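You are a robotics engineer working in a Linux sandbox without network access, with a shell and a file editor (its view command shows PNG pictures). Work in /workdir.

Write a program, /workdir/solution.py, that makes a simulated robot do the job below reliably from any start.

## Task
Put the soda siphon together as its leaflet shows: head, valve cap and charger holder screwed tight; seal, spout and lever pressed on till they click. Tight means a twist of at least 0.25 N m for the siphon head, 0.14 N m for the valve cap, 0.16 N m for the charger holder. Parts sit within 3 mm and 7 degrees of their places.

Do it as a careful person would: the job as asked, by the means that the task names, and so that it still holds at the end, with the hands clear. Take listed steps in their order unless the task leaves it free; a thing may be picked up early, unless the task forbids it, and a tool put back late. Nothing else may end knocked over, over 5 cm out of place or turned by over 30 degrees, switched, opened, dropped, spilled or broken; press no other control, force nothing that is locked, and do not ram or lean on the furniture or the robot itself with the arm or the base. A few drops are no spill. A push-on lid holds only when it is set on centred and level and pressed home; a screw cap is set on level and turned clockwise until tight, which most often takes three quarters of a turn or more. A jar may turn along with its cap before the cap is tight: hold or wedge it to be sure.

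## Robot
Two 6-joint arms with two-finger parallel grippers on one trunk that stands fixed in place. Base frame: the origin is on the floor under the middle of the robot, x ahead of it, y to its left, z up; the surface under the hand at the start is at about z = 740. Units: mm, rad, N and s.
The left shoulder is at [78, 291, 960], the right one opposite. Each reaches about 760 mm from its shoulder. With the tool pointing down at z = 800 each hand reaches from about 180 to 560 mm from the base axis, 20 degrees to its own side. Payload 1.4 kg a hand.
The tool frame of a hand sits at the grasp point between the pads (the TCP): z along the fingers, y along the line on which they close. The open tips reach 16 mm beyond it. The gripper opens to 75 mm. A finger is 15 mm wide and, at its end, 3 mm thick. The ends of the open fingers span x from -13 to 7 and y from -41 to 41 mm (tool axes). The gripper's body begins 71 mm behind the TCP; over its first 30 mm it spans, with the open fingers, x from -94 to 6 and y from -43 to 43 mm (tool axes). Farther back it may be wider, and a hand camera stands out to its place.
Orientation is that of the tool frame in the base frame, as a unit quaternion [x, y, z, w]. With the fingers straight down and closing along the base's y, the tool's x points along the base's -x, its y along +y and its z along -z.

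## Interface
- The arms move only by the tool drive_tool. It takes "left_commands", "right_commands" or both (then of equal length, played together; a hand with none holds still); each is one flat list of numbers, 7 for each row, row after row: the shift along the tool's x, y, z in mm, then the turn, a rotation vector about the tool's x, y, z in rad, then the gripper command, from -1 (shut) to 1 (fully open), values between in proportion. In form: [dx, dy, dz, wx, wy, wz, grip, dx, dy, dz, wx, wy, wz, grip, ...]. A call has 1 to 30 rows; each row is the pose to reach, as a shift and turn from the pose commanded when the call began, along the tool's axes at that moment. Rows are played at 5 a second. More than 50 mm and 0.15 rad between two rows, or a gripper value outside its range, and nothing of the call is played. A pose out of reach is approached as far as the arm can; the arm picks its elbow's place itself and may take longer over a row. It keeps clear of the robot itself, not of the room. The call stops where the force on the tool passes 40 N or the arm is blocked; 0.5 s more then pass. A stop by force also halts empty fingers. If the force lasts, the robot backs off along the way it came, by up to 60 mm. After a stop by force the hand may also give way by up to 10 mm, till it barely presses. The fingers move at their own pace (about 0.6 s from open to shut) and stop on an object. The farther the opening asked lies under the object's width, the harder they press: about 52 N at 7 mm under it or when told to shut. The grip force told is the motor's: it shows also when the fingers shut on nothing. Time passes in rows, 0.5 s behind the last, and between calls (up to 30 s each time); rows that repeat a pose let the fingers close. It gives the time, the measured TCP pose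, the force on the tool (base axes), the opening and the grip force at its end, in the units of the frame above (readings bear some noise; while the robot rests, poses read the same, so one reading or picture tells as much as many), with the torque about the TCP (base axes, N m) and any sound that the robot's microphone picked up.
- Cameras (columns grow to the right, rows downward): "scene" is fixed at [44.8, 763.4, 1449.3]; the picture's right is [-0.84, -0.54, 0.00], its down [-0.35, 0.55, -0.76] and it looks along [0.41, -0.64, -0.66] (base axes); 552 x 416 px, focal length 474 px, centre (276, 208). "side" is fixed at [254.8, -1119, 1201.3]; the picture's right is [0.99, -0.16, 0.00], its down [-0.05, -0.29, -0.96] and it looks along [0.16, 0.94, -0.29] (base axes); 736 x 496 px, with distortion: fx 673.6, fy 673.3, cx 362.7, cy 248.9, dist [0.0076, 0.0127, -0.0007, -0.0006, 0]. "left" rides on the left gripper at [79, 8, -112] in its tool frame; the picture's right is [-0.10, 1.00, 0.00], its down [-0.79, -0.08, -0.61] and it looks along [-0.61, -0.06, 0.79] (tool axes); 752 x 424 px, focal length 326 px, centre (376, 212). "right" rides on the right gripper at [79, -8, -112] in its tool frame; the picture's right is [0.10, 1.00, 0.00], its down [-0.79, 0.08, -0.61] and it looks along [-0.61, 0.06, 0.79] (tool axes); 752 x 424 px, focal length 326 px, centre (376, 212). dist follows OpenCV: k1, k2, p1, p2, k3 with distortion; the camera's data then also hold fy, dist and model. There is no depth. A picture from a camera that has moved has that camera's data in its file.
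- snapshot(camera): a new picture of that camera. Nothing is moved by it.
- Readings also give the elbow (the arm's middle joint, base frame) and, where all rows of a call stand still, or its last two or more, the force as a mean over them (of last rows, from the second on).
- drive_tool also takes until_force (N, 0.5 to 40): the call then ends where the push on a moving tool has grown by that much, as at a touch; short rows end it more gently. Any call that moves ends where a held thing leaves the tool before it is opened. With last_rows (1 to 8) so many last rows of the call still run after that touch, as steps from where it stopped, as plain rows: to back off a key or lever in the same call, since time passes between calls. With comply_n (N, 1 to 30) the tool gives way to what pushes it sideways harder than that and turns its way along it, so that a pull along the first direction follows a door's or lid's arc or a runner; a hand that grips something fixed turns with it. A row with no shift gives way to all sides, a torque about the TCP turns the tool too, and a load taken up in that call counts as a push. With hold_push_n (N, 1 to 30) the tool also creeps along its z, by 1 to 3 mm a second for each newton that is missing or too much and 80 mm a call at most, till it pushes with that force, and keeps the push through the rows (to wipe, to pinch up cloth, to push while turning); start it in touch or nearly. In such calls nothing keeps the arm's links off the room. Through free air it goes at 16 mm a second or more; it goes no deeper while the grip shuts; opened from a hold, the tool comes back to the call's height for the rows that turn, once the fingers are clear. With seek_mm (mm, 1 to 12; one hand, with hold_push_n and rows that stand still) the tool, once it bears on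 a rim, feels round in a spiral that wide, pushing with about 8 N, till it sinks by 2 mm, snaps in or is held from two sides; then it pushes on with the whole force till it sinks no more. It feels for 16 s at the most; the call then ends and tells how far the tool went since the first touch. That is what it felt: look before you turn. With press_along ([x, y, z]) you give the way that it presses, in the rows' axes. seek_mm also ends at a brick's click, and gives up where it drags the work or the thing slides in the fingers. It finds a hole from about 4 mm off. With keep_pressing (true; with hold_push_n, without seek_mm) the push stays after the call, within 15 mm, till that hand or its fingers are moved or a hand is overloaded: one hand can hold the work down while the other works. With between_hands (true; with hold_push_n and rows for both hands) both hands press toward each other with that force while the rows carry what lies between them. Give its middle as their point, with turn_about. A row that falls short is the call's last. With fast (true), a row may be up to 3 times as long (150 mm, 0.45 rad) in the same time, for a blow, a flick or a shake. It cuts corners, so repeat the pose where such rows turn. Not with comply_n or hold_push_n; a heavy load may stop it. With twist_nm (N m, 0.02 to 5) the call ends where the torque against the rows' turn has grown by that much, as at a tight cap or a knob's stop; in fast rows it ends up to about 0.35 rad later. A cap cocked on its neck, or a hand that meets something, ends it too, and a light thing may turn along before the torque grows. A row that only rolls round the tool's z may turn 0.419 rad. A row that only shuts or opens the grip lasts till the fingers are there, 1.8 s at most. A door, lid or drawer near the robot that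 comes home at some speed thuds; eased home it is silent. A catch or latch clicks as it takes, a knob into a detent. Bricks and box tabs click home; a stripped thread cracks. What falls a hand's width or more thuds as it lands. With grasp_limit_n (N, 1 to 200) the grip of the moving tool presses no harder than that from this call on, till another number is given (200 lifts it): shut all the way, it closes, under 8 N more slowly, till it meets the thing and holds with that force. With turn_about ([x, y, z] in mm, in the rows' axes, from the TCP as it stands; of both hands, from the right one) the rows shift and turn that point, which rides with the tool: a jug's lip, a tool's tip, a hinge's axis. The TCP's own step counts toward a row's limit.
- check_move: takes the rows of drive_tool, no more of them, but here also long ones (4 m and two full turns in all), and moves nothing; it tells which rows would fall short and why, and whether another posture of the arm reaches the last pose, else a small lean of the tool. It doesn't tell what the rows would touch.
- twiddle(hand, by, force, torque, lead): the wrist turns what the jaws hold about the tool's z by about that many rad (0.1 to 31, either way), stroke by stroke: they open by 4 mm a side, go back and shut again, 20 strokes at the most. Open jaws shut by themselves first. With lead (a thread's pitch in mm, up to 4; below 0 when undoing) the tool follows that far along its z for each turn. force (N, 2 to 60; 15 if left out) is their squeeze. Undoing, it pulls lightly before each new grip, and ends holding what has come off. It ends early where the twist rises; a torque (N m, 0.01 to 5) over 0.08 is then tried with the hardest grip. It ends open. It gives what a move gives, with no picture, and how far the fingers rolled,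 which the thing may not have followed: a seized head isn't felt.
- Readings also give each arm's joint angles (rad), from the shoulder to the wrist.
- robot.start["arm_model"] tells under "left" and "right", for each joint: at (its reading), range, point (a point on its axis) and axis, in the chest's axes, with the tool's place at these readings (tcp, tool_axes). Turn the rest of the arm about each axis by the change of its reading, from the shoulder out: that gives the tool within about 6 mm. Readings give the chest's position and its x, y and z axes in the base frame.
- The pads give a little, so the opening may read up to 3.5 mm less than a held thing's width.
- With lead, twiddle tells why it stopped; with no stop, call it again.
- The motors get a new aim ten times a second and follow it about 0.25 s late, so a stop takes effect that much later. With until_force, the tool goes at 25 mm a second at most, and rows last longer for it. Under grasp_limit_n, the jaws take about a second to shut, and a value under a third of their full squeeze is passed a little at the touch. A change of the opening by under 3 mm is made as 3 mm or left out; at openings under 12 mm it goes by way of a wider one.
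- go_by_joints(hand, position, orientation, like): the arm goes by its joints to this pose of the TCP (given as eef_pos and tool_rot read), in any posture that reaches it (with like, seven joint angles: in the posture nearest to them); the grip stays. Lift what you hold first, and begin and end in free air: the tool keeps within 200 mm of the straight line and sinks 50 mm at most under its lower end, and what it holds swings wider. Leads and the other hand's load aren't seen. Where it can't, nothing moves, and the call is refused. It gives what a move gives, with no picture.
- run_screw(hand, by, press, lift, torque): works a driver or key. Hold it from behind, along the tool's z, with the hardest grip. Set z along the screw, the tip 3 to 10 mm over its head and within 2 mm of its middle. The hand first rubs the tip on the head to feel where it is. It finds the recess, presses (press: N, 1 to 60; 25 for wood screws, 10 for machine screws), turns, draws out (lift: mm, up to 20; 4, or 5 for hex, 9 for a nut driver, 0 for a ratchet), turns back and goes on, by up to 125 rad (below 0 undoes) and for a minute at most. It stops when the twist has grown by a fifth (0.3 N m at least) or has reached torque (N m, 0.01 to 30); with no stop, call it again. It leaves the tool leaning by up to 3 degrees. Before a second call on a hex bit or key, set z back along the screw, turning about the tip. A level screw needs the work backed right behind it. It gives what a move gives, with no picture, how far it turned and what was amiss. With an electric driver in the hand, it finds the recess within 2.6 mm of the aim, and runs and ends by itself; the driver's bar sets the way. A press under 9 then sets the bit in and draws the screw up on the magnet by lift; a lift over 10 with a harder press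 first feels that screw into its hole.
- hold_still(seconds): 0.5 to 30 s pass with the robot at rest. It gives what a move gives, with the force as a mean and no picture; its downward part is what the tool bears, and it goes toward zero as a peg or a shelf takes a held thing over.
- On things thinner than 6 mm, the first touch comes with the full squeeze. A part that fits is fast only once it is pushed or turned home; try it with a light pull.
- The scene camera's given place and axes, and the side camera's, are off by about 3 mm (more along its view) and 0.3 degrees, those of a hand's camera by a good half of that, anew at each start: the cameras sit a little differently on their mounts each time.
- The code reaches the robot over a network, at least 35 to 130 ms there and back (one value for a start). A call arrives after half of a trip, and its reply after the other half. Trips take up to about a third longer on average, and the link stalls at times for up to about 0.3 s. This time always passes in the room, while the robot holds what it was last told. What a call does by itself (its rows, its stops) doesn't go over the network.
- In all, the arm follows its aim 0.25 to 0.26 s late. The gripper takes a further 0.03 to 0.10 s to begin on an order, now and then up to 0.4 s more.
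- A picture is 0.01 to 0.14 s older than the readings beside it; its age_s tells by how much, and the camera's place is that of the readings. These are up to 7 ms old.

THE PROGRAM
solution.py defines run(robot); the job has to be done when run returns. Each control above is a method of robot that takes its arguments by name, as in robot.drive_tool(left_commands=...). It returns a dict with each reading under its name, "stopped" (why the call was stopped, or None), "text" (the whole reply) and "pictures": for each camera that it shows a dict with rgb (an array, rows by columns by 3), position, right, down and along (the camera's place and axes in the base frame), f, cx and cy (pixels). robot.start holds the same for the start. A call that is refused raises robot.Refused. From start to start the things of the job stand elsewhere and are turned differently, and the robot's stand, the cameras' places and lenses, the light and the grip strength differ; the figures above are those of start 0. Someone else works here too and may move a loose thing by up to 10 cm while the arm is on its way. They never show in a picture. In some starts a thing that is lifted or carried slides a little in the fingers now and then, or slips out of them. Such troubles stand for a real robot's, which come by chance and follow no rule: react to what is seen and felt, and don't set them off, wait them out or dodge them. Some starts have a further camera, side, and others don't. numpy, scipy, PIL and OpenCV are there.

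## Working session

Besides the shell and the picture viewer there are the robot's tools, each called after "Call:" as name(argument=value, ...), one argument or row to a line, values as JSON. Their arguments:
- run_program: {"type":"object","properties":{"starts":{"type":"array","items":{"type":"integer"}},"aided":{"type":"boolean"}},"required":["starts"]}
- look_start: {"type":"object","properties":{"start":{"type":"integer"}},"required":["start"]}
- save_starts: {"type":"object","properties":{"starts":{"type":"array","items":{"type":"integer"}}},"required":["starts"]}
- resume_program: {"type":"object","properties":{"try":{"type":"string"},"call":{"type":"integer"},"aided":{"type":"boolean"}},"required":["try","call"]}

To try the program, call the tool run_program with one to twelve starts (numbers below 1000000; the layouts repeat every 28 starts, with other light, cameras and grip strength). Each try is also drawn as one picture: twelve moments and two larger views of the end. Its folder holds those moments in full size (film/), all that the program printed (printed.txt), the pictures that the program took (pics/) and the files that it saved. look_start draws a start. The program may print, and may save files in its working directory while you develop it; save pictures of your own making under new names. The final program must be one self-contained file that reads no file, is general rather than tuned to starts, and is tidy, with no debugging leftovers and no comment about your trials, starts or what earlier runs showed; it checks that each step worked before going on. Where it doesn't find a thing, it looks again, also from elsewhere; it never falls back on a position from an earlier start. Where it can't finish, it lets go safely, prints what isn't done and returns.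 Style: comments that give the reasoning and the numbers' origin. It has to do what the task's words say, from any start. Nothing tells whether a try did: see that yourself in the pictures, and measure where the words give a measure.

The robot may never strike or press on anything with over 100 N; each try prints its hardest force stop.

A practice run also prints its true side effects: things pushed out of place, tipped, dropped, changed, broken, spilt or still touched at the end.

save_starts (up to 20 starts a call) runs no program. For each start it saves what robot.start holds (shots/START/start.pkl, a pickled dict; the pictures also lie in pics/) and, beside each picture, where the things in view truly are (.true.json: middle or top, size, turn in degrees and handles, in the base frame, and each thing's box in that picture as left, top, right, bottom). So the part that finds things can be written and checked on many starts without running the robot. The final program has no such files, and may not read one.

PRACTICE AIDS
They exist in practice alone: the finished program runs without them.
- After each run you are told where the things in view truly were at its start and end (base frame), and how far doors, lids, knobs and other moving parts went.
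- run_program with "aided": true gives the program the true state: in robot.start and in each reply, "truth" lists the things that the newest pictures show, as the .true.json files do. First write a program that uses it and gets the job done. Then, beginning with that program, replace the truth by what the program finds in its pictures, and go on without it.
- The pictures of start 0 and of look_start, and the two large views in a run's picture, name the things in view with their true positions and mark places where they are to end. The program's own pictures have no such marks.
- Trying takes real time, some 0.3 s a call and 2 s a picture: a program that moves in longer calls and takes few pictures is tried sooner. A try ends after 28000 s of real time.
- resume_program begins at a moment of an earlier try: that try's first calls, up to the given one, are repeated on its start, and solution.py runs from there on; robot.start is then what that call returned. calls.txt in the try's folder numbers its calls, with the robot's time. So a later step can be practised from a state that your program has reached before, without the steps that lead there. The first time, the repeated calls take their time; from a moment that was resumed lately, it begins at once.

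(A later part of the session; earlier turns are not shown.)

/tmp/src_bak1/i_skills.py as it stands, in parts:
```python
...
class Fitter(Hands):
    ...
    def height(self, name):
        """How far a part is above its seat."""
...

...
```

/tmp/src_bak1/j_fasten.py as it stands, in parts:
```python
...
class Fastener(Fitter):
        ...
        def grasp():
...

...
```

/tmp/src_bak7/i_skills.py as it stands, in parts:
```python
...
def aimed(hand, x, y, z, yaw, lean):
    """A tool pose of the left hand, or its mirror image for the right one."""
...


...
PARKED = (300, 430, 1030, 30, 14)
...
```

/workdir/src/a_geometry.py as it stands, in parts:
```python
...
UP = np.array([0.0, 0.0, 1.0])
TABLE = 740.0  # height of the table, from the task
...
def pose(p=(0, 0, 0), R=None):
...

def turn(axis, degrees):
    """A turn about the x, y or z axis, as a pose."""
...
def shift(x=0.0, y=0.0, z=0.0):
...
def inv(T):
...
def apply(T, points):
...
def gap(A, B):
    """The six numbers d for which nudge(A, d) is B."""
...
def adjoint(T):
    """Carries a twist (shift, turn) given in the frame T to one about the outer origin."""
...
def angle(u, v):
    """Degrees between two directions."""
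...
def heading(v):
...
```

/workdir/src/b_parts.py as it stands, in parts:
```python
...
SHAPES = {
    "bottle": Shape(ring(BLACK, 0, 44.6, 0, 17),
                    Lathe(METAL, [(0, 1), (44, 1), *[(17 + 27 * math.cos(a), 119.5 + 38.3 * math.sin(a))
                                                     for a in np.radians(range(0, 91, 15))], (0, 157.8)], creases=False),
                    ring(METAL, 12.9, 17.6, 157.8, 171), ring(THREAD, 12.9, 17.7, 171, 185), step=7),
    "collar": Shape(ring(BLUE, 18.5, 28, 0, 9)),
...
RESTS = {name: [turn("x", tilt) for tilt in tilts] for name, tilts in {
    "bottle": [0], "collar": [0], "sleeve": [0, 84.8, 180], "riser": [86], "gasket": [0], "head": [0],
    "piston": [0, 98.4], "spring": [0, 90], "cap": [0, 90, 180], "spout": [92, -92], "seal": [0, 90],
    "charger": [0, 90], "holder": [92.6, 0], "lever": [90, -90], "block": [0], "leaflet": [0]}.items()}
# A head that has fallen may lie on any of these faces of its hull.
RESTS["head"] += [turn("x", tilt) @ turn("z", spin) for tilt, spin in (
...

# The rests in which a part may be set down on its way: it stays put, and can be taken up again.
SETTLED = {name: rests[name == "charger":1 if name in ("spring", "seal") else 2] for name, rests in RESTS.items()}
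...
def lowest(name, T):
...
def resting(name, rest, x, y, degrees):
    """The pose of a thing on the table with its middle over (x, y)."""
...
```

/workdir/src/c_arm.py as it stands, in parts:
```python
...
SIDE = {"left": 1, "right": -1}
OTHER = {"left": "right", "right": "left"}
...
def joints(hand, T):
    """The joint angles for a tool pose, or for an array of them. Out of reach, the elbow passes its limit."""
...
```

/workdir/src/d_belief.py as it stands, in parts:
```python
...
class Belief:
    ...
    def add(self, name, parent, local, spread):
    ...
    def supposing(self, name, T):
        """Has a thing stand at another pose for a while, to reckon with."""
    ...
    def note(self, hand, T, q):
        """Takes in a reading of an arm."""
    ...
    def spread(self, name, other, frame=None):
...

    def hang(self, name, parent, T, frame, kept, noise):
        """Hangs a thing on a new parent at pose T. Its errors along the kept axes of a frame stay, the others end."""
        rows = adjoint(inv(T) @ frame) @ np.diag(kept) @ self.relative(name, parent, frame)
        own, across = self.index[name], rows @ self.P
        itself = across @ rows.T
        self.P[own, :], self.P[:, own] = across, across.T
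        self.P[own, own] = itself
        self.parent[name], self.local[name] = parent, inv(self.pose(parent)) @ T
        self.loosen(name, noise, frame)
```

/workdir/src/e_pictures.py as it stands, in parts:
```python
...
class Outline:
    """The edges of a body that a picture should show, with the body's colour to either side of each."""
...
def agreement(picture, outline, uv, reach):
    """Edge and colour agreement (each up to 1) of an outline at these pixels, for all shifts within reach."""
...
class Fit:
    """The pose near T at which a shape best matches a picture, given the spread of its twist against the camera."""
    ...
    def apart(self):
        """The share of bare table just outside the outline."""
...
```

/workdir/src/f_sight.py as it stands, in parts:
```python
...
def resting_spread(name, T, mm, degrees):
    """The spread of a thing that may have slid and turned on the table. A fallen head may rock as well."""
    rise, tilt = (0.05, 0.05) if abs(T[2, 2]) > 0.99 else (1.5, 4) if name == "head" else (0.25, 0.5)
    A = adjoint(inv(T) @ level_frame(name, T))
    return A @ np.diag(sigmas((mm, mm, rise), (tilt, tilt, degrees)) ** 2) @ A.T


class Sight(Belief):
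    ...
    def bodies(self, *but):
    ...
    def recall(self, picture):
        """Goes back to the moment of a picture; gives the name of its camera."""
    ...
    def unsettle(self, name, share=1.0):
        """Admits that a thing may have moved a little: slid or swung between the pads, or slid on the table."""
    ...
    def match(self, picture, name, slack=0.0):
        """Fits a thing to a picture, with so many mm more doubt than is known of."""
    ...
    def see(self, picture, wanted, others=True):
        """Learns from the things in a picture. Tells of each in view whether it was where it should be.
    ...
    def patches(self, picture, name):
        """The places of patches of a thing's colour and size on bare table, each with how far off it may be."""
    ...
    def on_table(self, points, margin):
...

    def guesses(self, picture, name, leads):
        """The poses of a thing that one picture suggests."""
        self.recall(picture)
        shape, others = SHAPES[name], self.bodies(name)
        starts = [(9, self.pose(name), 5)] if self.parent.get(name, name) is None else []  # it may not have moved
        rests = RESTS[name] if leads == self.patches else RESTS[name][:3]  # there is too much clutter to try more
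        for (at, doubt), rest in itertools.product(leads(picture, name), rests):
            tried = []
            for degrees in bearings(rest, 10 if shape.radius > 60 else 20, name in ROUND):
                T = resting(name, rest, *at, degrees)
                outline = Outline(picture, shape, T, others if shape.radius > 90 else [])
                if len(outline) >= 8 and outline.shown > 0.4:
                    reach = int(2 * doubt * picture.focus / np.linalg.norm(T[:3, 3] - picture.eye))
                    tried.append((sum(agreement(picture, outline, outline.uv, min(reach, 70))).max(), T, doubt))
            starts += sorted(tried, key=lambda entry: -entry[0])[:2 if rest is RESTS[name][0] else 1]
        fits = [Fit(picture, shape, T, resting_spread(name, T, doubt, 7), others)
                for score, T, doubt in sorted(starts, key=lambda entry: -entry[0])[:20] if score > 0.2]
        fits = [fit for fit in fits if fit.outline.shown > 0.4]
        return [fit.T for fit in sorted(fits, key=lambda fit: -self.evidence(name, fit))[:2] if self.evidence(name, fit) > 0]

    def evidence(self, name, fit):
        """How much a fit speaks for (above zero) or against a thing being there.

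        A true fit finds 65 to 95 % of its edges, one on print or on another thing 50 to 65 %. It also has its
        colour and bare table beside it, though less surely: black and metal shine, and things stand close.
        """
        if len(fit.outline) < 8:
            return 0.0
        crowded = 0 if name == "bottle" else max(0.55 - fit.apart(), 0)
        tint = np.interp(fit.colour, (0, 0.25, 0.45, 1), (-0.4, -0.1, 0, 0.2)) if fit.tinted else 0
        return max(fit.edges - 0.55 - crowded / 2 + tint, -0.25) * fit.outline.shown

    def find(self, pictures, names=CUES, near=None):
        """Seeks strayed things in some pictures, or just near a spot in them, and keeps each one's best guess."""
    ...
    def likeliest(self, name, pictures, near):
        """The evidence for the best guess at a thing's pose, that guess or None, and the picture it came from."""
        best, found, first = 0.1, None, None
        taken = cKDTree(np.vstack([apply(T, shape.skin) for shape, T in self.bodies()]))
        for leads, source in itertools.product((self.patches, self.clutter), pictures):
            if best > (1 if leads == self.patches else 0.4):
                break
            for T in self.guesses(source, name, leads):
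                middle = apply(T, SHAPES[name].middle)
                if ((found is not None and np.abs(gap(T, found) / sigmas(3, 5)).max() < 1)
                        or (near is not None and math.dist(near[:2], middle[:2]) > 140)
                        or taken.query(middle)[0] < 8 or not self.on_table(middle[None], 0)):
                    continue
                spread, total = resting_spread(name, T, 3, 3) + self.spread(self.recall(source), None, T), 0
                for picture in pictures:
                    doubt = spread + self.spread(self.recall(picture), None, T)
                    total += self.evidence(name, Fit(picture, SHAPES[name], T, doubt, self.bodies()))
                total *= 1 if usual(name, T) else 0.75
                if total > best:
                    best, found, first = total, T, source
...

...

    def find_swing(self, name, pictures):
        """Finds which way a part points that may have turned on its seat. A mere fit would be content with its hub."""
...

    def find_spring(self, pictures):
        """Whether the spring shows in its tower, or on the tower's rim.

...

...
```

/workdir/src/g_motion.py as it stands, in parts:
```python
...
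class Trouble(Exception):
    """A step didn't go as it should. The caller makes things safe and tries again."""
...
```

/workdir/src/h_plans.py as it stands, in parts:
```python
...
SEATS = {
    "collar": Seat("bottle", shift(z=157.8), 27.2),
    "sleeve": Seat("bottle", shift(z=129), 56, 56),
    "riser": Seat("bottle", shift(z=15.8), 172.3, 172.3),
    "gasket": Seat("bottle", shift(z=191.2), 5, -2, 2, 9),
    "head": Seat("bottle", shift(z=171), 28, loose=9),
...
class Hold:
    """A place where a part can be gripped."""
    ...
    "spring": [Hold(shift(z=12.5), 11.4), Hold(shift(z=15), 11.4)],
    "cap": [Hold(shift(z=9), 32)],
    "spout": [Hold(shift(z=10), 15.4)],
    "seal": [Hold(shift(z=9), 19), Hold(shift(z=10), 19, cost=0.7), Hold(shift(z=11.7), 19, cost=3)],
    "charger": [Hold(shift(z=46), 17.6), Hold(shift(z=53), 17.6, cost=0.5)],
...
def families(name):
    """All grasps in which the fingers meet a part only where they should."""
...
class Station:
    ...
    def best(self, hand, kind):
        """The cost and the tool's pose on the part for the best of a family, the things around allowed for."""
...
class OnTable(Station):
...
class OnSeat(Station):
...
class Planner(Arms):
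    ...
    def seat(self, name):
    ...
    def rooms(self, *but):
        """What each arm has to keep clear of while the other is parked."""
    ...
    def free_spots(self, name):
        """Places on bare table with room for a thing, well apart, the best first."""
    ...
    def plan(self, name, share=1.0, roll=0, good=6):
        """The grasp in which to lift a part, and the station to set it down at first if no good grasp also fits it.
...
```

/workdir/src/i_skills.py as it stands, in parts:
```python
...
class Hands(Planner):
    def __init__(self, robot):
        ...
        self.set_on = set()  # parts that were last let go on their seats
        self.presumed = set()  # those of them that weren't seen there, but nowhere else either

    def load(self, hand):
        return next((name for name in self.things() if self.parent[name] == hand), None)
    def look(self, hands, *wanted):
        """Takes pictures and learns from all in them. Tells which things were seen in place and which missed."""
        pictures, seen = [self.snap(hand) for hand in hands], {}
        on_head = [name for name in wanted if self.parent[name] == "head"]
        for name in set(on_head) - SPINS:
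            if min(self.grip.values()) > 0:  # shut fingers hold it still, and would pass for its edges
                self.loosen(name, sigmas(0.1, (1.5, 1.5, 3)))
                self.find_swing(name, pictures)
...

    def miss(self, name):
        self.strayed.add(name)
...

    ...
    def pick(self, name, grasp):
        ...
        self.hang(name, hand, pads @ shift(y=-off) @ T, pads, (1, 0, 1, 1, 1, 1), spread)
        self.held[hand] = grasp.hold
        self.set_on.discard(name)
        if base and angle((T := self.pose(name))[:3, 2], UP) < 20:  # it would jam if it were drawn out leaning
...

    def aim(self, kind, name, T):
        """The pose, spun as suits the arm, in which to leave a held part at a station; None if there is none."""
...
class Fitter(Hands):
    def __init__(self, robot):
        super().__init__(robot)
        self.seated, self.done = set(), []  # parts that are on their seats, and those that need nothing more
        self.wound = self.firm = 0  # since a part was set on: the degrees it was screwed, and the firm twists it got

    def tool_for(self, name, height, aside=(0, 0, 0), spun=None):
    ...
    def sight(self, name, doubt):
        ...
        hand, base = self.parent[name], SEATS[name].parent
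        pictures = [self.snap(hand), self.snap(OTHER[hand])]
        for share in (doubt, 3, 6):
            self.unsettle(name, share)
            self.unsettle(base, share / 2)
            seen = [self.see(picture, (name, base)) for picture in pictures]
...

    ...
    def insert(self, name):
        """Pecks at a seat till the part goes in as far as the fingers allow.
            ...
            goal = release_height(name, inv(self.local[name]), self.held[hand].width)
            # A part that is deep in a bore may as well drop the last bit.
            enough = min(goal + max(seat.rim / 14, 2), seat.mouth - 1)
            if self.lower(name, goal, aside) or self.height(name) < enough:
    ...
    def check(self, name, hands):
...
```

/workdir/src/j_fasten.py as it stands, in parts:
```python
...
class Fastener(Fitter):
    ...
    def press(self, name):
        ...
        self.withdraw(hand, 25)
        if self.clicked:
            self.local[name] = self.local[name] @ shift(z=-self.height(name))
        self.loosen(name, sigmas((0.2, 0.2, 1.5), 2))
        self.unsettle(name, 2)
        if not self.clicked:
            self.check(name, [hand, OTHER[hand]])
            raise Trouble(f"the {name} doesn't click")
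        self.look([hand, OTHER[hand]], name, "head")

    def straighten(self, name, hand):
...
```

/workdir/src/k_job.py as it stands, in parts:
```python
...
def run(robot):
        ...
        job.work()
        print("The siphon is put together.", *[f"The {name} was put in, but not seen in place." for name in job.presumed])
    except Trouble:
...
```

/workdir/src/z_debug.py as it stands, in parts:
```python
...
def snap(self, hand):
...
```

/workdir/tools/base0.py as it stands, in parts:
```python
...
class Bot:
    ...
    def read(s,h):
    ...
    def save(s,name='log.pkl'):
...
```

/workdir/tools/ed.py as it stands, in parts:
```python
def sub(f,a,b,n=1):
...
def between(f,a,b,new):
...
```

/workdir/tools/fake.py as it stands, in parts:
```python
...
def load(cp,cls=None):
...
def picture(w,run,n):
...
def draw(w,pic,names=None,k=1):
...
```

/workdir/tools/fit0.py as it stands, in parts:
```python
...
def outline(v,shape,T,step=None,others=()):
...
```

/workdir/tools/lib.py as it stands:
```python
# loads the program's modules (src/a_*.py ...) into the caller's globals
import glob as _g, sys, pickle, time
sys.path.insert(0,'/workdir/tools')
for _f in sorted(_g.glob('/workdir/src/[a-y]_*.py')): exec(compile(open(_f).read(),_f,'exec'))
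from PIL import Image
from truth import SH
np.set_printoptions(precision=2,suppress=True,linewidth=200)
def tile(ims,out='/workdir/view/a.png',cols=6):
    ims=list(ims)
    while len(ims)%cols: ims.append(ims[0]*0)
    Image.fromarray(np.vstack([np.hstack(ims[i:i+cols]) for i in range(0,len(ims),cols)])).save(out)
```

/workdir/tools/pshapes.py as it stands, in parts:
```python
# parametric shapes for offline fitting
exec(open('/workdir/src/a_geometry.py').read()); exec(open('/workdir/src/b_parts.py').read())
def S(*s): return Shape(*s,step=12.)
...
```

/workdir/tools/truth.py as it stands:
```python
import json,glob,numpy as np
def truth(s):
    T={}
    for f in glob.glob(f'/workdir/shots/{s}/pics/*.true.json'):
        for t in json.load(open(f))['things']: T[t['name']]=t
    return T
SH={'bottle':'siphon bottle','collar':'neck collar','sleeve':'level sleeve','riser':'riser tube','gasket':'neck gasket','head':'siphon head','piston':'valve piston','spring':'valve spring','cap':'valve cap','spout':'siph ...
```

View /workdir/view/b.png

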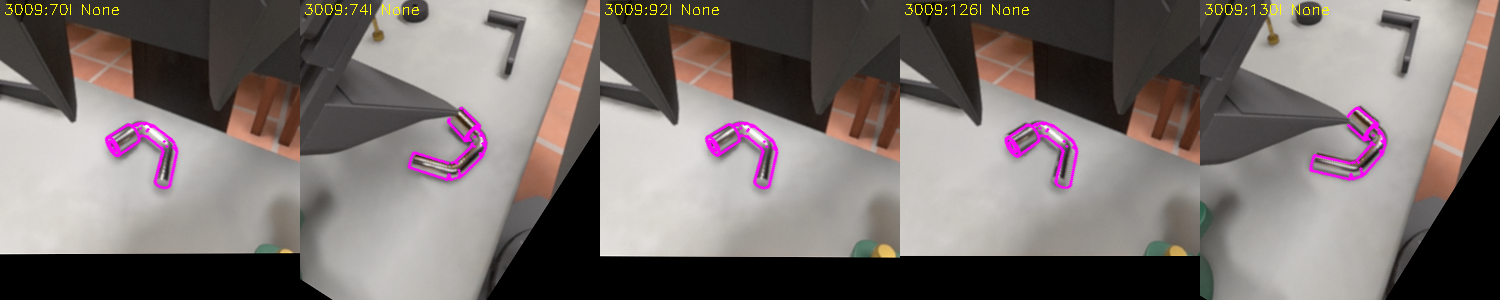

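View /workdir/view/a.png

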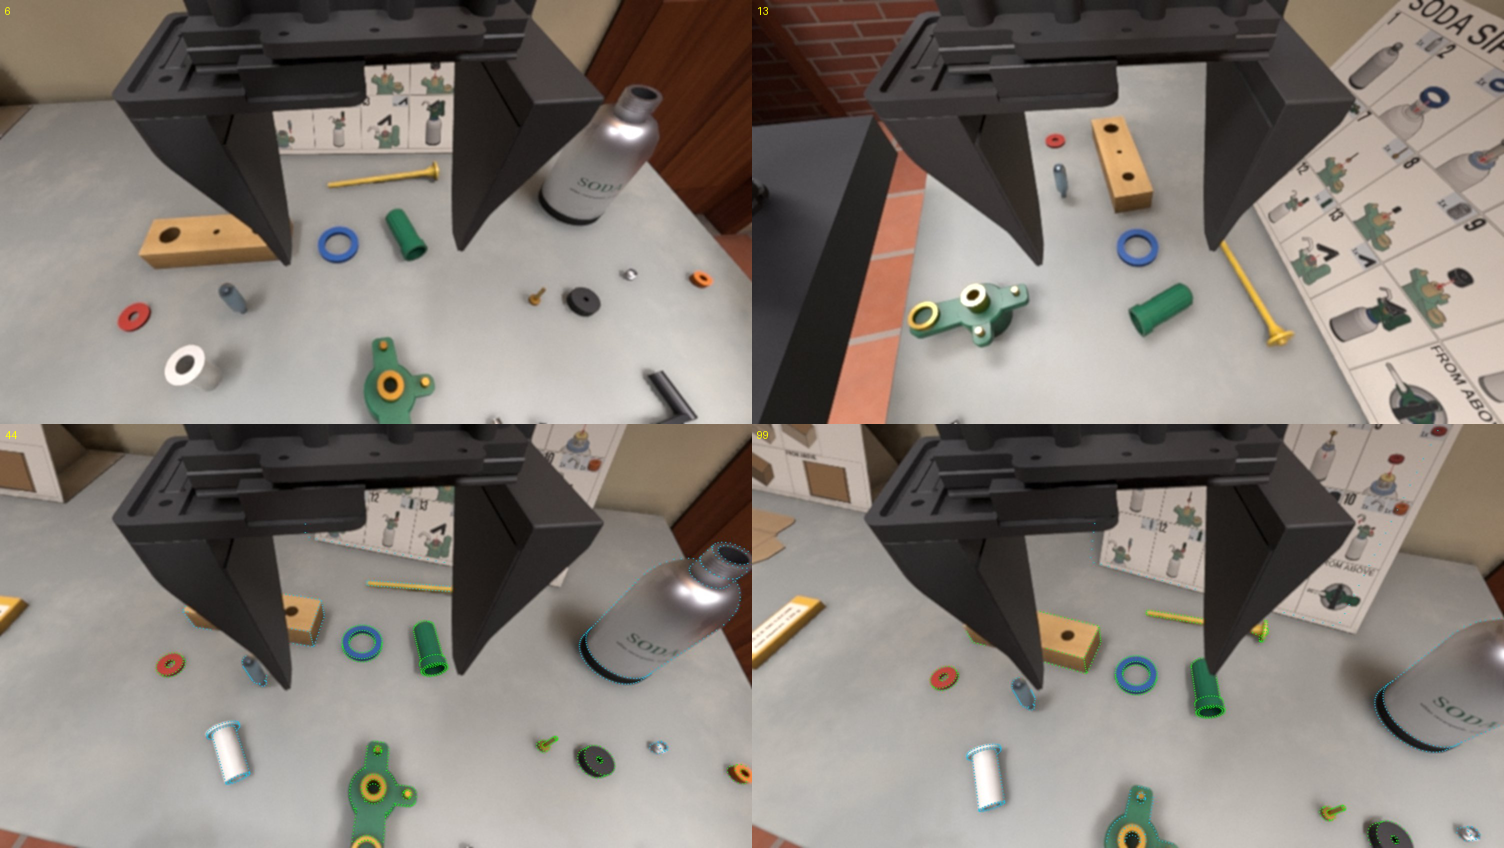

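```bash
cd /workdir; export OPENBLAS_NUM_THREADS=1; cat > /tmp/a.py <<'EOF'
exec(open('/workdir/tools/fake.py').read())
run='052_start3009'
w=load(run+'/130_move_bottle_'); w.force={h:np.zeros(3) for h in SIDE}
print(w.support)
T=w.pose('spout')
for pair in ((70,74),(78,82),(92,96),(126,130)):
    pics=[picture(w,run,n) for n in pair]; w.strayed.add('spout')
    for p in pics:
        f=Fit(p,SHAPES['spout'],T,resting_spread('spout',T,3,3)+w.spread(w.recall(p),None,T),w.bodies())
        print(pair,'edges %.2f apart %.2f shown %.2f ev %.2f'%(f.edges,f.apart(),f.outline.shown,w.evidence('spout',f)),len(f.outline))
    b,found,_=w.likeliest('spout',pics,T[:3,3]); print(b,None if found is None else gap(found,T))
EOF
python /tmp/a.py; python - <<'EOF'
import glob,pickle,sys
sys.path.insert(0,'/workdir/tools')
for d in sorted(glob.glob('/workdir/runs/05[12]*')):
    f=glob.glob(d+'/cp_*_move_bottle_.pkl')
    if f:
        n,D=pickle.load(open(sorted(f)[0],'rb')); print(d[-4:],n,{k:round(float(v),2) for k,v in D['support'].items() if k in('spout','sleeve','spring','charger','piston','lever','cap')})
EOF
```

```text
{'head': np.float64(0.8483395440961917), 'collar': np.float64(3.756391906489834), 'gasket': np.float64(1.524977323715151), 'block': np.float64(2.6024786292054487), 'riser': np.float64(2.9548701548236793), 'holder': np.float64(2.884602740791038), 'bottle': np.float64(1.5722671018367396), 'seal': np.float64(2.6884510846093455), 'cap': np.float64(1.8095195526139347), 'lever': np.float64(0.9427187482913584), 'piston': np.float64(1.5232727567702615), 'sleeve': 1, 'charger': np.float64(2.0039835020383197), 'spout': 1, 'spring': np.float64(1.4109253328819458)}
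(70, 74) edges 0.59 apart 0.59 shown 1.00 ev 0.04 190
(70, 74) edges 0.60 apart 0.53 shown 0.96 ev 0.04 183
0.1098220347896019 [ 0.47  0.07 -0.15  0.01  0.    0.01]
(78, 82) edges 0.62 apart 0.55 shown 1.00 ev 0.07 190
(78, 82) edges 0.68 apart 0.54 shown 0.95 ev 0.12 183
0.17807245535298089 [ 0.57  0.03 -0.21  0.01  0.    0.01]
(92, 96) edges 0.60 apart 0.53 shown 1.00 ev 0.04 190
(92, 96) edges 0.67 apart 0.50 shown 0.97 ev 0.09 185
0.10534949733330996 [ 0.4  -0.13 -0.16  0.01  0.    0.01]
(126, 130) edges 0.61 apart 0.53 shown 0.99 ev 0.06 191
(126, 130) edges 0.67 apart 0.54 shown 0.97 ev 0.11 184
0.19872071894873483 [ 0.72  0.38 -0.17  0.01  0.    0.01]
2968 47 {'cap': 2.6, 'lever': 2.42, 'piston': 2.55, 'sleeve': 1.0, 'charger': 2.29, 'spout': 1.0, 'spring': 1.4}
2969 34 {'cap': 3.08, 'lever': 1.25, 'piston': 3.16, 'sleeve': 1.58, 'charger': 2.65, 'spout': 0.61, 'spring': 1.07}
2973 34 {'cap': 1.2, 'lever': 2.12, 'piston': 1.77, 'sleeve': 1.28, 'charger': 1.88, 'spout': 0.78, 'spring': 0.91}
2974 35 {'cap': 1.36, 'lever': 2.93, 'piston': 3.32, 'sleeve': 2.22, 'charger': 3.23, 'spout': 1.79, 'spring': 1.9}
2976 34 {'cap': 2.17, 'lever': 1.25, 'piston': 0.83, 'sleeve': 1.89, 'charger': 2.77, 'spout': 1.47, 'spring': 0.83}
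2979 39 {'cap': 2.19, 'lever': 3.63, 'piston': 1.46, 'sleeve': 1.0, 'charger': 3.34, 'spout': 1.5, 'spring': 0.82}
2982 40 {'cap': 1.87, 'lever': 2.07, 'piston': 1.06, 'sleeve': 1.1, 'charger': 1.0, 'spout': 1.09, 'spring': 1.98}
2983 35 {'cap': 2.36, 'lever': 2.13, 'piston': 0.94, 'sleeve': 1.23, 'charger': 2.78, 'spout': 0.57, 'spring': 1.4}
2985 35 {'cap': 2.89, 'lever': 1.8, 'piston': 0.99, 'sleeve': 1.01, 'charger': 2.27, 'spout': 1.01, 'spring': 1.42}
2999 42 {'cap': 3.3, 'lever': 2.71, 'piston': 2.84, 'sleeve': 0.95, 'charger': 1.25, 'spout': 1.35, 'spring': 1.0}
2996 41 {'cap': 2.61, 'lever': 2.39, 'piston': 2.38, 'sleeve': 1.0, 'charger': 2.23, 'spout': 0.74, 'spring': 1.54}
2997 34 {'cap': 3.79, 'lever': 0.95, 'piston': 3.11, 'sleeve': 1.83, 'charger': 2.71, 'spout': 0.95, 'spring': 1.4}
3000 35 {'cap': 3.71, 'lever': 2.67, 'piston': 2.78, 'sleeve': 1.34, 'charger': 3.13, 'spout': 0.89, 'spring': 1.62}
3004 39 {'cap': 2.19, 'lever': 1.28, 'piston': 1.0, 'sleeve': 1.62, 'charger': 2.94, 'spout': 1.21, 'spring': 0.82}
3005 35 {'cap': 3.44, 'lever': 2.85, 'piston': 2.77, 'sleeve': 2.03, 'charger': 2.08, 'spout': 0.77, 'spring': 1.07}
3008 35 {'cap': 2.9, 'lever': 2.71, 'piston': 3.03, 'sleeve': 1.87, 'charger': 1.38, 'spout': 1.18, 'spring': 1.86}
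3009 130 {'cap': 1.81, 'lever': 0.94, 'piston': 1.52, 'sleeve': 1.0, 'charger': 2.0, 'spout': 1.0, 'spring': 1.41}
3012 35 {'cap': 3.02, 'lever': 3.47, 'piston': 1.55, 'sleeve': 0.62, 'charger': 1.98, 'spout': 0.65, 'spring': 1.57}
3016 34 {'cap': 1.01, 'lever': 2.25, 'piston': 1.27, 'sleeve': 1.54, 'charger': 2.05, 'spout': 1.54, 'spring': 1.0}
3018 35 {'cap': 3.0, 'lever': 3.34, 'piston': 1.79, 'sleeve': 2.31, 'charger': 1.46, 'spout': 0.76, 'spring': 1.11}
```

```bash
cd /workdir; export OPENBLAS_NUM_THREADS=1; cat > /tmp/ed2.py <<'EOF'
exec(open('/workdir/tools/ed.py').read())
between('b_parts.py','# A head that has fallen may lie','# The rests in which a part may be set down','''RESTS["head"].append(turn("x", 90) @ turn("z", -9))
# A head that has fallen may lie almost any way: these are 40 ways, evenly spread along a golden spiral.
TUMBLED = [turn("x", math.degrees(math.acos(1 - (k + 0.5) / 20))) @ turn("z", 137.5 * k) for k in range(40)]

''')
sub('f_sight.py','else (1.5, 4) if name == "head"','else (3, 8) if name == "head"')
sub('f_sight.py','def guesses(self, picture, name, leads):','def guesses(self, picture, name, leads, rests):')
sub('f_sight.py','''        rests = RESTS[name] if leads == self.patches else RESTS[name][:3]  # there is too much clutter to try more
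''','')
sub('f_sight.py','''        for leads, source in itertools.product((self.patches, self.clutter), pictures):
            if best > (1 if leads == self.patches else 0.4):
                break
            for T in self.guesses(source, name, leads):
''','''        # The slower searches are made only for want of a fair find.
        searches = [(self.patches, RESTS[name], 1), (self.clutter, RESTS[name], 0.4), (self.patches, TUMBLED, 0.4)]
        for (leads, rests, enough), source in itertools.product(searches[:2 + (name == "head")], pictures):
            if best > enough:
                break
            for T in self.guesses(source, name, leads, rests):
''')
sub('f_sight.py','''        return max(fit.edges - 0.55 - crowded / 2 + tint, -0.25) * fit.outline.shown
''','''        mirrored = 0.08 * (name == "spout" and len(fit.outline) > 150)  # seen close, its outline is the table's colour
        return max(fit.edges - 0.55 - crowded / 2 + tint + mirrored, -0.25) * fit.outline.shown
''')
between('f_sight.py','    def find_swing(','    def find_spring(','''    def rate(self, name, pictures, changes):
        """How many edge points more than a false fit a part has in some pictures, after each of some changes of pose."""
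        scores = []
        for change in changes:
            self.repose(name, change)
            fits = [self.match(picture, name)[0] for picture in pictures]
            scores.append(sum((fit.edges - 0.55) * len(fit.outline) for fit in fits))
            self.repose(name, inv(change))
        return np.array(scores)

    def find_swing(self, name, pictures):
        """Finds which way a part points that may have turned on its seat. A mere fit would be content with its hub."""
        swings = np.arange(-48, 49, 6)
        changes = [turn("z", degrees) for degrees in swings]
        # Seen from the side, all swings look much alike, and their scores differ by 15 by chance.
        self.repose(name, changes[np.argmax(self.rate(name, pictures, changes) - 15 * (swings != 0) - np.abs(swings) / 8)])

    def find_upset(self, name, pictures):
        """Whether the cap is found to be the other way up, or the seal cocked. A mere fit is content with their outlines.

        The right pose scores some 20 more than the wrong one, and 10 is beyond chance.
        """
        pads, middle = heading(inv(self.local[name])[:3, 1]), pose(SHAPES[name].middle)
        turns = [turn("x", 180)] if name == "cap" else [turn("z", a) @ turn("x", 30) @ turn("z", -a)
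                                                        for a in pads + np.arange(0, 360, 45)]
        changes = middle @ [pose(), *turns] @ inv(middle)
        scores = self.rate(name, pictures, changes)
        if upset := scores.max() > max(scores[0], 0) + 10:
            self.repose(name, changes[scores.argmax()])
        return upset

''')
sub('d_belief.py','''    def hang(self, name''','''    def repose(self, name, change):
        """Changes a frame's pose by a turn and shift told in itself. Its errors stay what they are in the room."""
        A, own = adjoint(inv(change)), self.index[name]
        self.P[own, :] = A @ self.P[own, :]
        self.P[:, own] = self.P[:, own] @ A.T
        self.local[name] = self.local[name] @ change

    def hang(self, name''')
sub('i_skills.py','''        self.presumed = set()  # those of them that weren't seen there, but nowhere else either
''','''        self.presumed = set()  # those of them that weren't seen there, but nowhere else either
        self.seated = set()  # those of them that were checked to sit as they should
''')
sub('i_skills.py','''        self.seated, self.done = set(), []  # parts that are on their seats, and those that need nothing more
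        self.wound = self.firm = 0  # since a part was set on: the degrees it was screwed, and the firm twists it got
''','''        self.done = []  # the parts that need nothing more
        self.wound = self.firm = 0  # since a part was set on: the degrees it was screwed, and its firm twists or pushes
''')
sub('i_skills.py','''        on_head = [name for name in wanted if self.parent[name] == "head"]
''','''        on_head = [name for name in wanted if self.parent[name] == "head"]
        for name in wanted:
            self.verify(name, pictures)
''')
sub('i_skills.py','''    def miss(self, name):''','''    def verify(self, name, pictures):
        """Makes sure that the cap is the right way up till it is on, and the seal level from its pick to its click."""
        doubtful = {"cap": self.parent[name] != "head", "seal": self.parent[name] and not self.clicked}
        if doubtful.get(name) and self.find_upset(name, pictures):
            self.seated.discard(name)
            raise Trouble(f"the {name} lies otherwise than it seemed to")

    def miss(self, name):''')
sub('i_skills.py','''        pictures = [self.snap(hand), self.snap(OTHER[hand])]
        for share''','''        pictures = [self.snap(hand), self.snap(OTHER[hand])]
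        self.unsettle(name, 0.3)
        self.verify(name, pictures)
        for share''')
sub('i_skills.py','''            # A part that is deep in a bore may as well drop the last bit.
''','''            if goal > max(seat.mouth - 1.5, seat.loose):
                raise Trouble(f"the {name} is gripped too low to go in")
            # A part that is deep in a bore may as well drop the last bit.
''')
sub('h_plans.py','''[Hold(shift(z=9), 19), Hold(shift(z=10), 19, cost=0.7), Hold(shift(z=11.7), 19, cost=3)]''','''[Hold(shift(z=10.5), 19), Hold(shift(z=11.7), 19, cost=1.5)]''')
EOF
python /tmp/ed2.py; cat tools/ed.py; grep -n "as_picked" src/*.py
```

```text
def sub(f,a,b,n=1):
    f='/workdir/src/'+f if '/' not in f else f
    s=open(f).read(); assert a in s,(f,a); open(f,'w').write(s.replace(a,b) if n==0 else s.replace(a,b,n))
def between(f,a,b,new):
    "replaces from the start of a up to (not including) b"
    f='/workdir/src/'+f if '/' not in f else f
    s=open(f).read(); i=s.index(a); j=s.index(b,i+1) if b else len(s); open(f,'w').write(s[:i]+new+s[j:])
src/i_skills.py:17:        self.as_picked = None  # how the last thing lay in the hand when it had just been lifted
src/i_skills.py:216:        self.as_picked = self.local[name]
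src/i_skills.py:393:            self.add(name, hand, self.as_picked, np.diag(sigmas(1.5, 3) ** 2))
```

```bash
cd /workdir; export OPENBLAS_NUM_THREADS=1; cat > /tmp/ed3.py <<'EOF'
exec(open('/workdir/tools/ed.py').read())
sub('i_skills.py','''        self.held[hand] = grasp.hold
''','''        self.held[hand], self.as_picked = grasp.hold, self.local[name]
''')
sub('j_fasten.py','''        if not self.clicked:
            self.check(name, [hand, OTHER[hand]])
            raise Trouble(f"the {name} doesn't click")
        self.look([hand, OTHER[hand]], name, "head")
''','''        if self.clicked:
            self.look([hand, OTHER[hand]], name, "head")
            return
        self.check(name, [hand, OTHER[hand]])
        self.firm += 1
        if self.firm < 3 or self.height(name) > SEATS[name].loose / 2:
            raise Trouble(f"the {name} doesn't click")
        print(f"Not done: the {name} is pressed home, but it didn't click.")
''')
sub('k_job.py','"The siphon is put together."','"All parts are on."')
EOF
python /tmp/ed3.py; cat > /tmp/a.py <<'EOF'
exec(open('/workdir/tools/fake.py').read())
for run,cp,ns,near in (('052_start3005','271_mount_head',(318,323),(564,-125,0)),('051_start2979','334_mount_head',(354,358),None)):
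    w=load(run+'/'+cp); w.force={h:np.zeros(3) for h in SIDE}
    pics=[picture(w,run,n) for n in ns]; w.strayed.add('head'); t=time.time()
    w.find(pics,['head'],near); print(run,w.support['head'],'head' in w.strayed,w.pose('head')[2,:3],apply(w.pose('head'),SHAPES['head'].middle),lowest('head',w.pose('head')),time.time()-t)
    Image.fromarray(np.hstack([draw(w,p,['head']) for p in pics])).save(f'/workdir/view/{run[-4:]}.png')
    for h in SIDE: T=aimed(h,*PARKED); w.note(h,T,joints(h,T))
    g,stop=w.plan('head'); print(g and (g.hand,g.cost,g.hold.width),stop and stop.T[2,:3])
Image.fromarray(np.vstack([np.array(Image.open(f'/workdir/view/{r}.png')) for r in (3005,2979)])).save('/workdir/view/a.png')
EOF
python /tmp/a.py
```

```text
052_start3005 0.5859255551932867 False [-0.1   0.88 -0.47] [ 564.83 -124.41  775.84] 743.1505237028664 64.51316428184509
('right', np.float64(8.246659123717123), 46.4) [-0.16  0.99  0.  ]
051_start2979 0.1 True [ 0. -0.  1.] [ 672.11 -170.64  770.97] 739.943755799598 114.23116040229797
('right', np.float64(3.4203278628580662), 22.4) None
```

View /workdir/view/a.png

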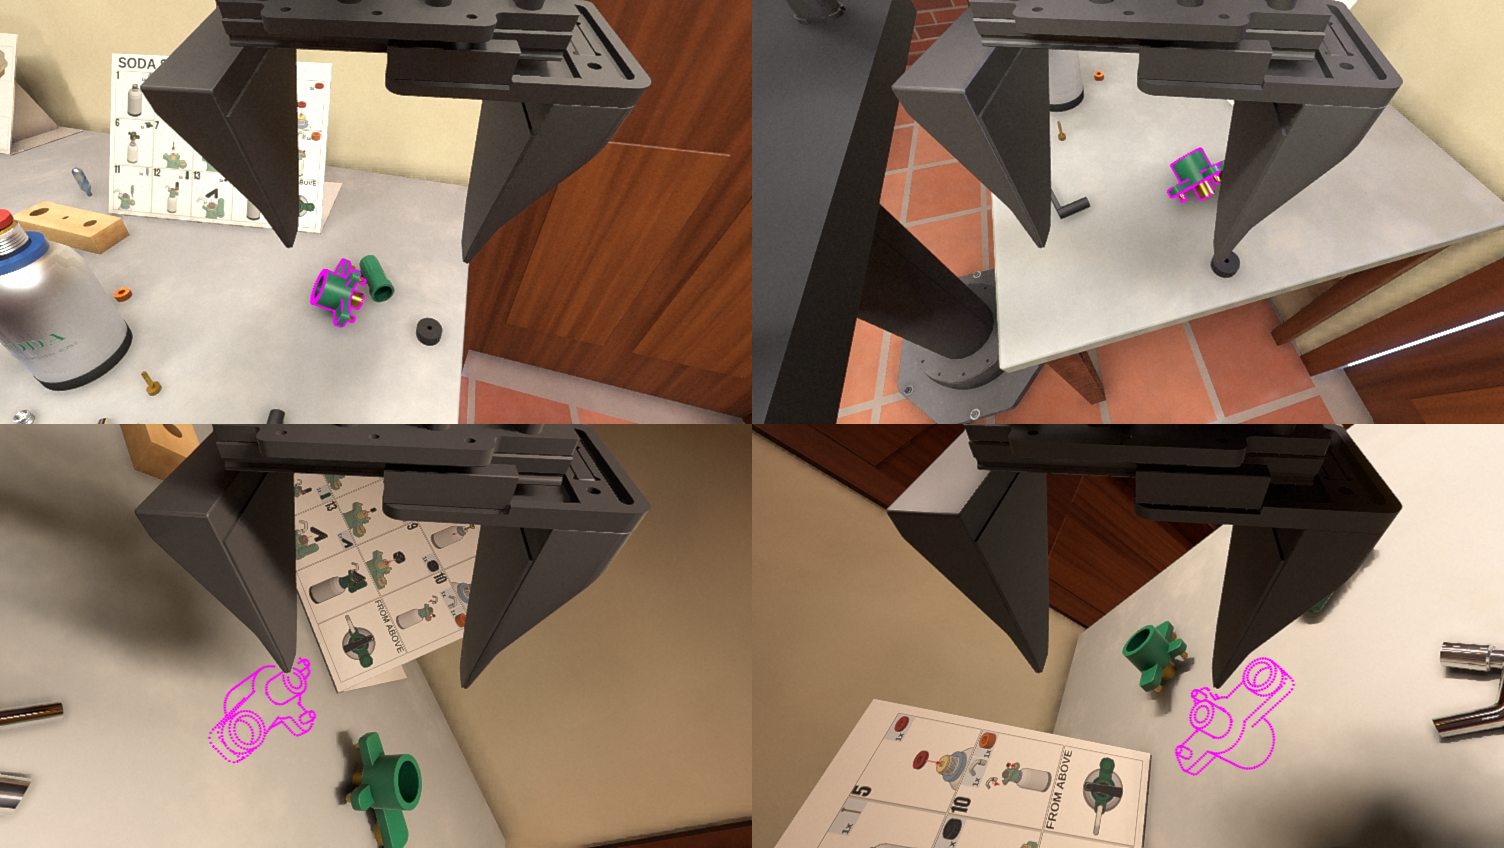

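```bash
cd /workdir; export OPENBLAS_NUM_THREADS=1; cat > /tmp/a.py <<'EOF'
exec(open('/workdir/tools/fake.py').read())
run,cp,ns='051_start2979','334_mount_head',(354,358)
w=load(run+'/'+cp); w.force={h:np.zeros(3) for h in SIDE}
pics=[picture(w,run,n) for n in ns]; w.strayed.add('head')
for p in pics:
    w.recall(p); print(w.patches(p,'head'))
    for T in w.guesses(p,'head',w.patches,TUMBLED):
        m=apply(T,SHAPES['head'].middle); print(T[2,:3],m,lowest('head',T),w.on_table(m[None],0))
        spread=resting_spread('head',T,3,3)+w.spread(w.recall(p),None,T)
        for q in pics:
            f=Fit(q,SHAPES['head'],T,spread+w.spread(w.recall(q),None,T),w.bodies()); print('   ',f.edges,f.colour,f.apart(),w.evidence('head',f))
EOF
python /tmp/a.py
```

```text
[(array([ 795.19, -285.78]), np.float64(23.461250999554462))]
[(array([ 790.07, -301.76]), np.float64(23.461250999554462))]
```

```bash
cd /workdir; export OPENBLAS_NUM_THREADS=1; cat > /tmp/a.py <<'EOF'
exec(open('/workdir/tools/fake.py').read())
run,cp,ns='051_start2979','334_mount_head',(354,358)
w=load(run+'/'+cp); w.force={h:np.zeros(3) for h in SIDE}
pics=[picture(w,run,n) for n in ns]; w.strayed.add('head'); S=SHAPES['head']
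for p in pics:
    w.recall(p); (at,doubt),=w.patches(p,'head'); tried=[]
    for i,rest in enumerate(TUMBLED):
        tt=[]
        for d in range(0,360,20):
            T=resting('head',rest,*at,d); o=Outline(p,S,T,[]); reach=int(2*doubt*p.focus/np.linalg.norm(T[:3,3]-p.eye))
            tt.append((sum(agreement(p,o,o.uv,min(reach,70))).max(),T))
        tried.append(max(tt,key=lambda e:e[0]))
    tried.sort(key=lambda e:-e[0]); out=[]
    for k,(s,T) in enumerate(tried[:20]):
        f=Fit(p,S,T,resting_spread('head',T,doubt,7),w.bodies('head')); G=shift(z=TABLE-lowest('head',f.T))@f.T
        g=Fit(p,S,f.T,resting_spread('head',f.T,3,5),w.bodies('head'));h=Fit(p,S,g.T,resting_spread('head',g.T,3,5),w.bodies('head'))
        out.append((g.edges,f.edges,h.edges,k,s,g.T,w.evidence('head',f),w.evidence('head',g),g.colour,g.apart()))
    out.sort(key=lambda o:-o[0])
    for o in out[:4]: print(np.round(o[:5],2),o[5][2,:3],apply(o[5],S.middle),round(lowest('head',o[5]),1),np.round(o[6:],2))
EOF
python /tmp/a.py
```

```text
[0.79 0.38 0.8  0.   0.99] [-0.21 -0.1  -0.97] [ 763.57 -280.37  767.84] 737.8 [-0.12  0.35  0.93  0.43]
[0.48 0.35 0.51 2.   0.81] [ 0.24  0.11 -0.96] [ 778.51 -263.53  775.68] 739.9 [-0.21 -0.07  0.59  0.44]
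[0.39 0.37 0.43 3.   0.78] [-0.15  0.73 -0.66] [ 774.88 -275.22  776.96] 741.7 [-0.25 -0.25  0.62  0.22]
[0.39 0.39 0.39 1.   0.94] [-0.17  0.17 -0.97] [ 782.54 -277.91  770.53] 737.6 [-0.18 -0.18  0.66  0.35]
[0.85 0.36 0.82 0.   0.9 ] [-0.21 -0.09 -0.97] [ 762.05 -286.29  766.74] 736.6 [-0.2   0.39  0.89  0.42]
[0.56 0.37 0.54 5.   0.73] [ 0.23  0.16 -0.96] [ 774.98 -263.28  775.86] 739.6 [-0.22 -0.06  0.47  0.4 ]
[ 0.46  0.45  0.45 12.    0.68] [-0.51 -0.81 -0.3 ] [ 782.64 -287.98  765.55] 732.9 [-0.07 -0.05  0.54  0.61]
[ 0.45  0.28  0.36 15.    0.65] [-0.6  -0.2  -0.78] [ 740.84 -242.15  794.04] 747.5 [-0.24 -0.24  0.22  0.42]
```

```bash
cd /workdir; export OPENBLAS_NUM_THREADS=1; cat > /tmp/ed4.py <<'EOF'
exec(open('/workdir/tools/ed.py').read())
sub('f_sight.py','''        fits = [fit for fit in fits if fit.outline.shown > 0.4]
''','''        if rests is TUMBLED:  # these start too far off for one fit
            fits = [Fit(picture, shape, fit.T, resting_spread(name, fit.T, 3, 5), others) for fit in fits]
        fits = [fit for fit in fits if fit.outline.shown > 0.4]
''')
EOF
python /tmp/ed4.py; cat > /tmp/a.py <<'EOF'
exec(open('/workdir/tools/fake.py').read())
for run,cp,ns,near in (('052_start3005','271_mount_head',(318,323),(564,-125,0)),('051_start2979','334_mount_head',(354,358),None)):
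    w=load(run+'/'+cp); w.force={h:np.zeros(3) for h in SIDE}
    pics=[picture(w,run,n) for n in ns]; w.strayed.add('head'); t=time.time()
    w.find(pics,['head'],near); print(run,w.support['head'],'head' in w.strayed,w.pose('head')[2,:3],apply(w.pose('head'),SHAPES['head'].middle),lowest('head',w.pose('head')),time.time()-t)
    for h in SIDE: T=aimed(h,*PARKED); w.note(h,T,joints(h,T))
    g,stop=w.plan('head'); print(g and (g.hand,g.cost,g.hold.width),stop and stop.T[2,:3])
EOF
cat > /tmp/b.py <<'EOF'
exec(open('/workdir/tools/fake.py').read())
run='052_start3009'
w=load(run+'/773_mount_cap'); w.force={h:np.zeros(3) for h in SIDE}
for n in (780,783):
    p=picture(w,run,n); w.unsettle('cap',4); print(n,w.find_upset('cap',[p]),w.pose('cap')[2],w.see(p,['cap']).get('cap'))
for h in SIDE: T=aimed(h,*PARKED); w.note(h,T,joints(h,T))
t=time.time(); g,stop=w.plan('cap'); print(g and (g.hand,g.cost,g.hold.width),stop and stop.T[2,:3],time.time()-t)
if stop:
    w.local['cap']=stop.T; g,stop=w.plan('cap'); print(g and (g.hand,g.cost,g.hold.width),stop and stop.T[2,:3])
run='052_start3018'
w=load(run+'/1213_insert_seal'); w.force={h:np.zeros(3) for h in SIDE}
for n in (1214,1218,1228,1239,1252,1263,1273,1283):
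    ps=[picture(w,run,n),picture(w,run,n+1)]; w.unsettle('seal',.3); t=time.time(); print(n,w.find_upset('seal',ps),round(time.time()-t,1),end=' '); w.unsettle('seal',1); w.unsettle('head',.5)
    print([w.see(p,['seal','head']).get('seal') for p in ps],round(angle(w.pose('seal')[:3,2],UP),1))
print(w.aim(OnSeat,'seal',w.seat('seal')))
w=load(run+'/1355_press_seal'); w.force={h:np.zeros(3) for h in SIDE}
for n in (1364,1383,1385):
    ps=[picture(w,run,n),picture(w,run,n+1)]; w.unsettle('seal',2); print(n,w.find_upset('seal',ps),[w.see(p,['seal','head']).get('seal') for p in ps],round(angle(w.pose('seal')[:3,2],UP),1),w.height('seal'))
for h in SIDE: T=aimed(h,*PARKED); w.note(h,T,joints(h,T))
g,stop=w.plan('seal'); print(g and (g.hand,g.cost,g.hold.frame[2,3]),stop and stop.T[2,:3])
EOF
python /tmp/a.py > /tmp/a.txt 2>&1 & python /tmp/b.py; wait; cat /tmp/a.txt
```

```text
780 True [ -0.  -0.  -1. 755.] True
783 False [ -0.  -0.  -1. 755.] True
None None 19.247150182724
1214 False 0.6 [True, True] 1.4
1218 False 0.5 [True, True] 0.7
1228 False 0.5 [True, True] 0.5
1239 False 0.5 [True, True] 0.8
1252 False 0.6 [True, True] 1.6
1263 False 0.6 [True, True] 1.6
1273 False 0.5 [True, True] 0.7
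1283 True 0.5 [True, True] 26.6
None
1364 True [False, False] 32.8 4.260865299086731
1383 False [True, True] 33.8 4.391208653971262
1385 False [False, True] 33.7 4.878628842181229
('left', np.float64(6.227774643636268), np.float64(10.5)) None
052_start3005 0.5319940369021678 False [-0.1   0.88 -0.47] [ 563.97 -125.13  777.19] 744.2429130192802 61.718705892562866
('right', np.float64(8.265981847769066), 46.4) [-0.16  0.99  0.  ]
051_start2979 0.6026033672647444 False [-0.22 -0.09 -0.97] [ 759.1  -280.62  770.5 ] 740.4004206572007 94.3371593952179
('right', np.float64(11.335437769795693), 46.4) [-0.16  0.99  0.  ]
```

```bash
cd /workdir; export OPENBLAS_NUM_THREADS=1; cat > /tmp/b.py <<'EOF'
exec(open('/workdir/tools/fake.py').read())
run='052_start3009'
w=load(run+'/773_mount_cap'); w.force={h:np.zeros(3) for h in SIDE}
p=picture(w,run,780); w.unsettle('cap',4); w.find_upset('cap',[p]); w.see(p,['cap'])
for h in SIDE: T=aimed(h,*PARKED); w.note(h,T,joints(h,T))
name='cap'; rooms,kinds=w.rooms(),families(name); print(w.pose(name)[:3,3],w.seat(name)[:3,3],len(kinds))
def leans(st): return sorted({round(math.degrees(math.atan2(-k.poses[0][0,2],-k.poses[0][2,2]))) for r,h in enumerate(SIDE) for i,k in enumerate(kinds) if np.isfinite(st.rough[r,i]) and np.isfinite(st.best(h,i)[0])})
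print('here',leans(OnTable(w,rooms,name,w.pose(name),kinds)))
print('seat',leans(OnSeat(w,rooms,name,w.seat(name),kinds)))
for spot in itertools.islice(w.free_spots(name),2):
  for d in range(0,360,60):
    T=resting(name,RESTS[name][1],*spot,d)
    with w.supposing(name,T): print(spot,d,leans(OnTable(w,w.rooms(),name,T,kinds)))
for way in ((1,0),(0.45,0)):
    g,stop=w.plan(name,*way); print(g and (g.hand,g.cost,g.hold.width),stop and stop.T[2,:3])
EOF
python /tmp/b.py
```

```text
[376.57 -77.98 755.  ] [ 271.42 -198.78  962.05] 108
here [-180, -170, -160, -150, 160, 170]
seat [-100, -90, -80, -70, -60, -50, -40, -30, -20, -10, 10, 20, 30, 40, 50, 60, 70]
[390   0] 0 [-140, -130, -120, -110, -100, -90, -80, -70, 40, 50, 60, 70, 80, 90, 100, 110]
[390   0] 60 [-140, -130, -120, -110, -100, -90, -80, -70, -60, 70, 80, 90, 100, 110, 120, 130]
[390   0] 120 [-140, -130, -120, -110, -100, -90, -80, -70, -60, 70, 80, 90, 100, 110, 120]
[390   0] 180 [-140, -130, -120, -110, -100, -90, -80, -70, 40, 50, 60, 70, 80, 90, 100, 110]
[390   0] 240 [-110, -100, -90, -80, -70, -60, -50, 40, 50, 60, 70, 80, 90, 100, 110, 120]
[390   0] 300 [-110, -100, -90, -80, -70, -60, 40, 50, 60, 70, 80, 90, 100, 110, 120]
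[390 -90] 0 [-140, -130, -120, -110, -100, -90, -80, -70, -60, 40, 50, 60, 70, 80, 90, 100, 110, 120]
[390 -90] 60 [-140, -130, -120, -110, -100, -90, -80, -70, -60, 80, 90, 100, 110, 120, 130]
[390 -90] 120 [-110, -100, -90, -80, -70, -60, 60, 70, 80, 90]
[390 -90] 180 [-140, -130, -120, -110, -100, -90, -80, -70, -60, 40, 50, 60, 70, 80, 90, 100, 110, 120]
[390 -90] 240 [-100, -90, -80, -70, -60, -50, 40, 50, 60, 70, 80, 90, 100, 110, 120]
[390 -90] 300 [-120, -110, -100, -90, 70, 80, 90, 100, 110, 120]
None None
None None
```

```bash
cd /workdir; export OPENBLAS_NUM_THREADS=1; python - <<'EOF'
exec(open('/workdir/tools/ed.py').read())
sub('h_plans.py','''"cap": [Hold(shift(z=9), 32)],''','''"cap": [Hold(shift(z=9), 32), Hold(shift(z=4), 32, cost=2)],''')
EOF
python /tmp/b.py | (head -3; tail -2)
```

```text
[376.57 -77.98 755.  ] [ 271.42 -198.78  962.05] 216
here [-180, -170, -160, -150, -140, 130, 140, 150, 160, 170]
seat [-100, -90, -80, -70, -60, -50, -40, -30, -20, -10, 0, 10, 20, 30, 40, 50, 60, 70]
```

```bash
cd /workdir; export OPENBLAS_NUM_THREADS=1; cat > /tmp/b.py <<'EOF'
exec(open('/workdir/tools/fake.py').read())
run='052_start3009'
w=load(run+'/773_mount_cap'); w.force={h:np.zeros(3) for h in SIDE}
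for h in SIDE: T=aimed(h,*PARKED); w.note(h,T,joints(h,T))
for name,k,at in (('cap',2,(376,-78)),('cap',2,(450,100)),('cap',2,(300,150)),('sleeve',2,(376,-78)),('piston',1,(376,-78)),('spring',1,(376,-78)),('seal',1,(376,-78))):
  keep=w.parent[name],w.local[name]; w.parent[name]=None; w.local[name]=resting(name,RESTS[name][k],*at,20); out=[]
  if name=='sleeve': w.parent[name],w.local[name]=keep; continue
  for leg in range(3):
    g,stop=next((p for p in (w.plan(name,*way) for way in ((1,0),(0.45,0))) if p[0]),(None,None)); out.append((g and (g.hand,round(g.cost,1),g.hold.frame[2,3]),stop and round(stop.T[2,2],1)))
    if not stop: break
    w.local[name]=stop.T
  print(name,k,at,out,flush=True); w.parent[name],w.local[name]=keep
EOF
python /tmp/b.py
```

```text
cap 2 (376, -78) [(('right', np.float64(5.0), np.float64(4.0)), np.float64(0.0)), (('left', np.float64(1.7), np.float64(9.0)), None)]
cap 2 (450, 100) [(('right', np.float64(5.3), np.float64(4.0)), np.float64(0.0)), (('left', np.float64(1.7), np.float64(9.0)), None)]
cap 2 (300, 150) [(('left', np.float64(4.8), np.float64(4.0)), np.float64(0.0)), (('left', np.float64(1.7), np.float64(9.0)), None)]
piston 1 (376, -78) [(None, None)]
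spring 1 (376, -78) [(None, None)]
seal 1 (376, -78) [(('right', np.float64(7.8), np.float64(11.7)), None)]
```

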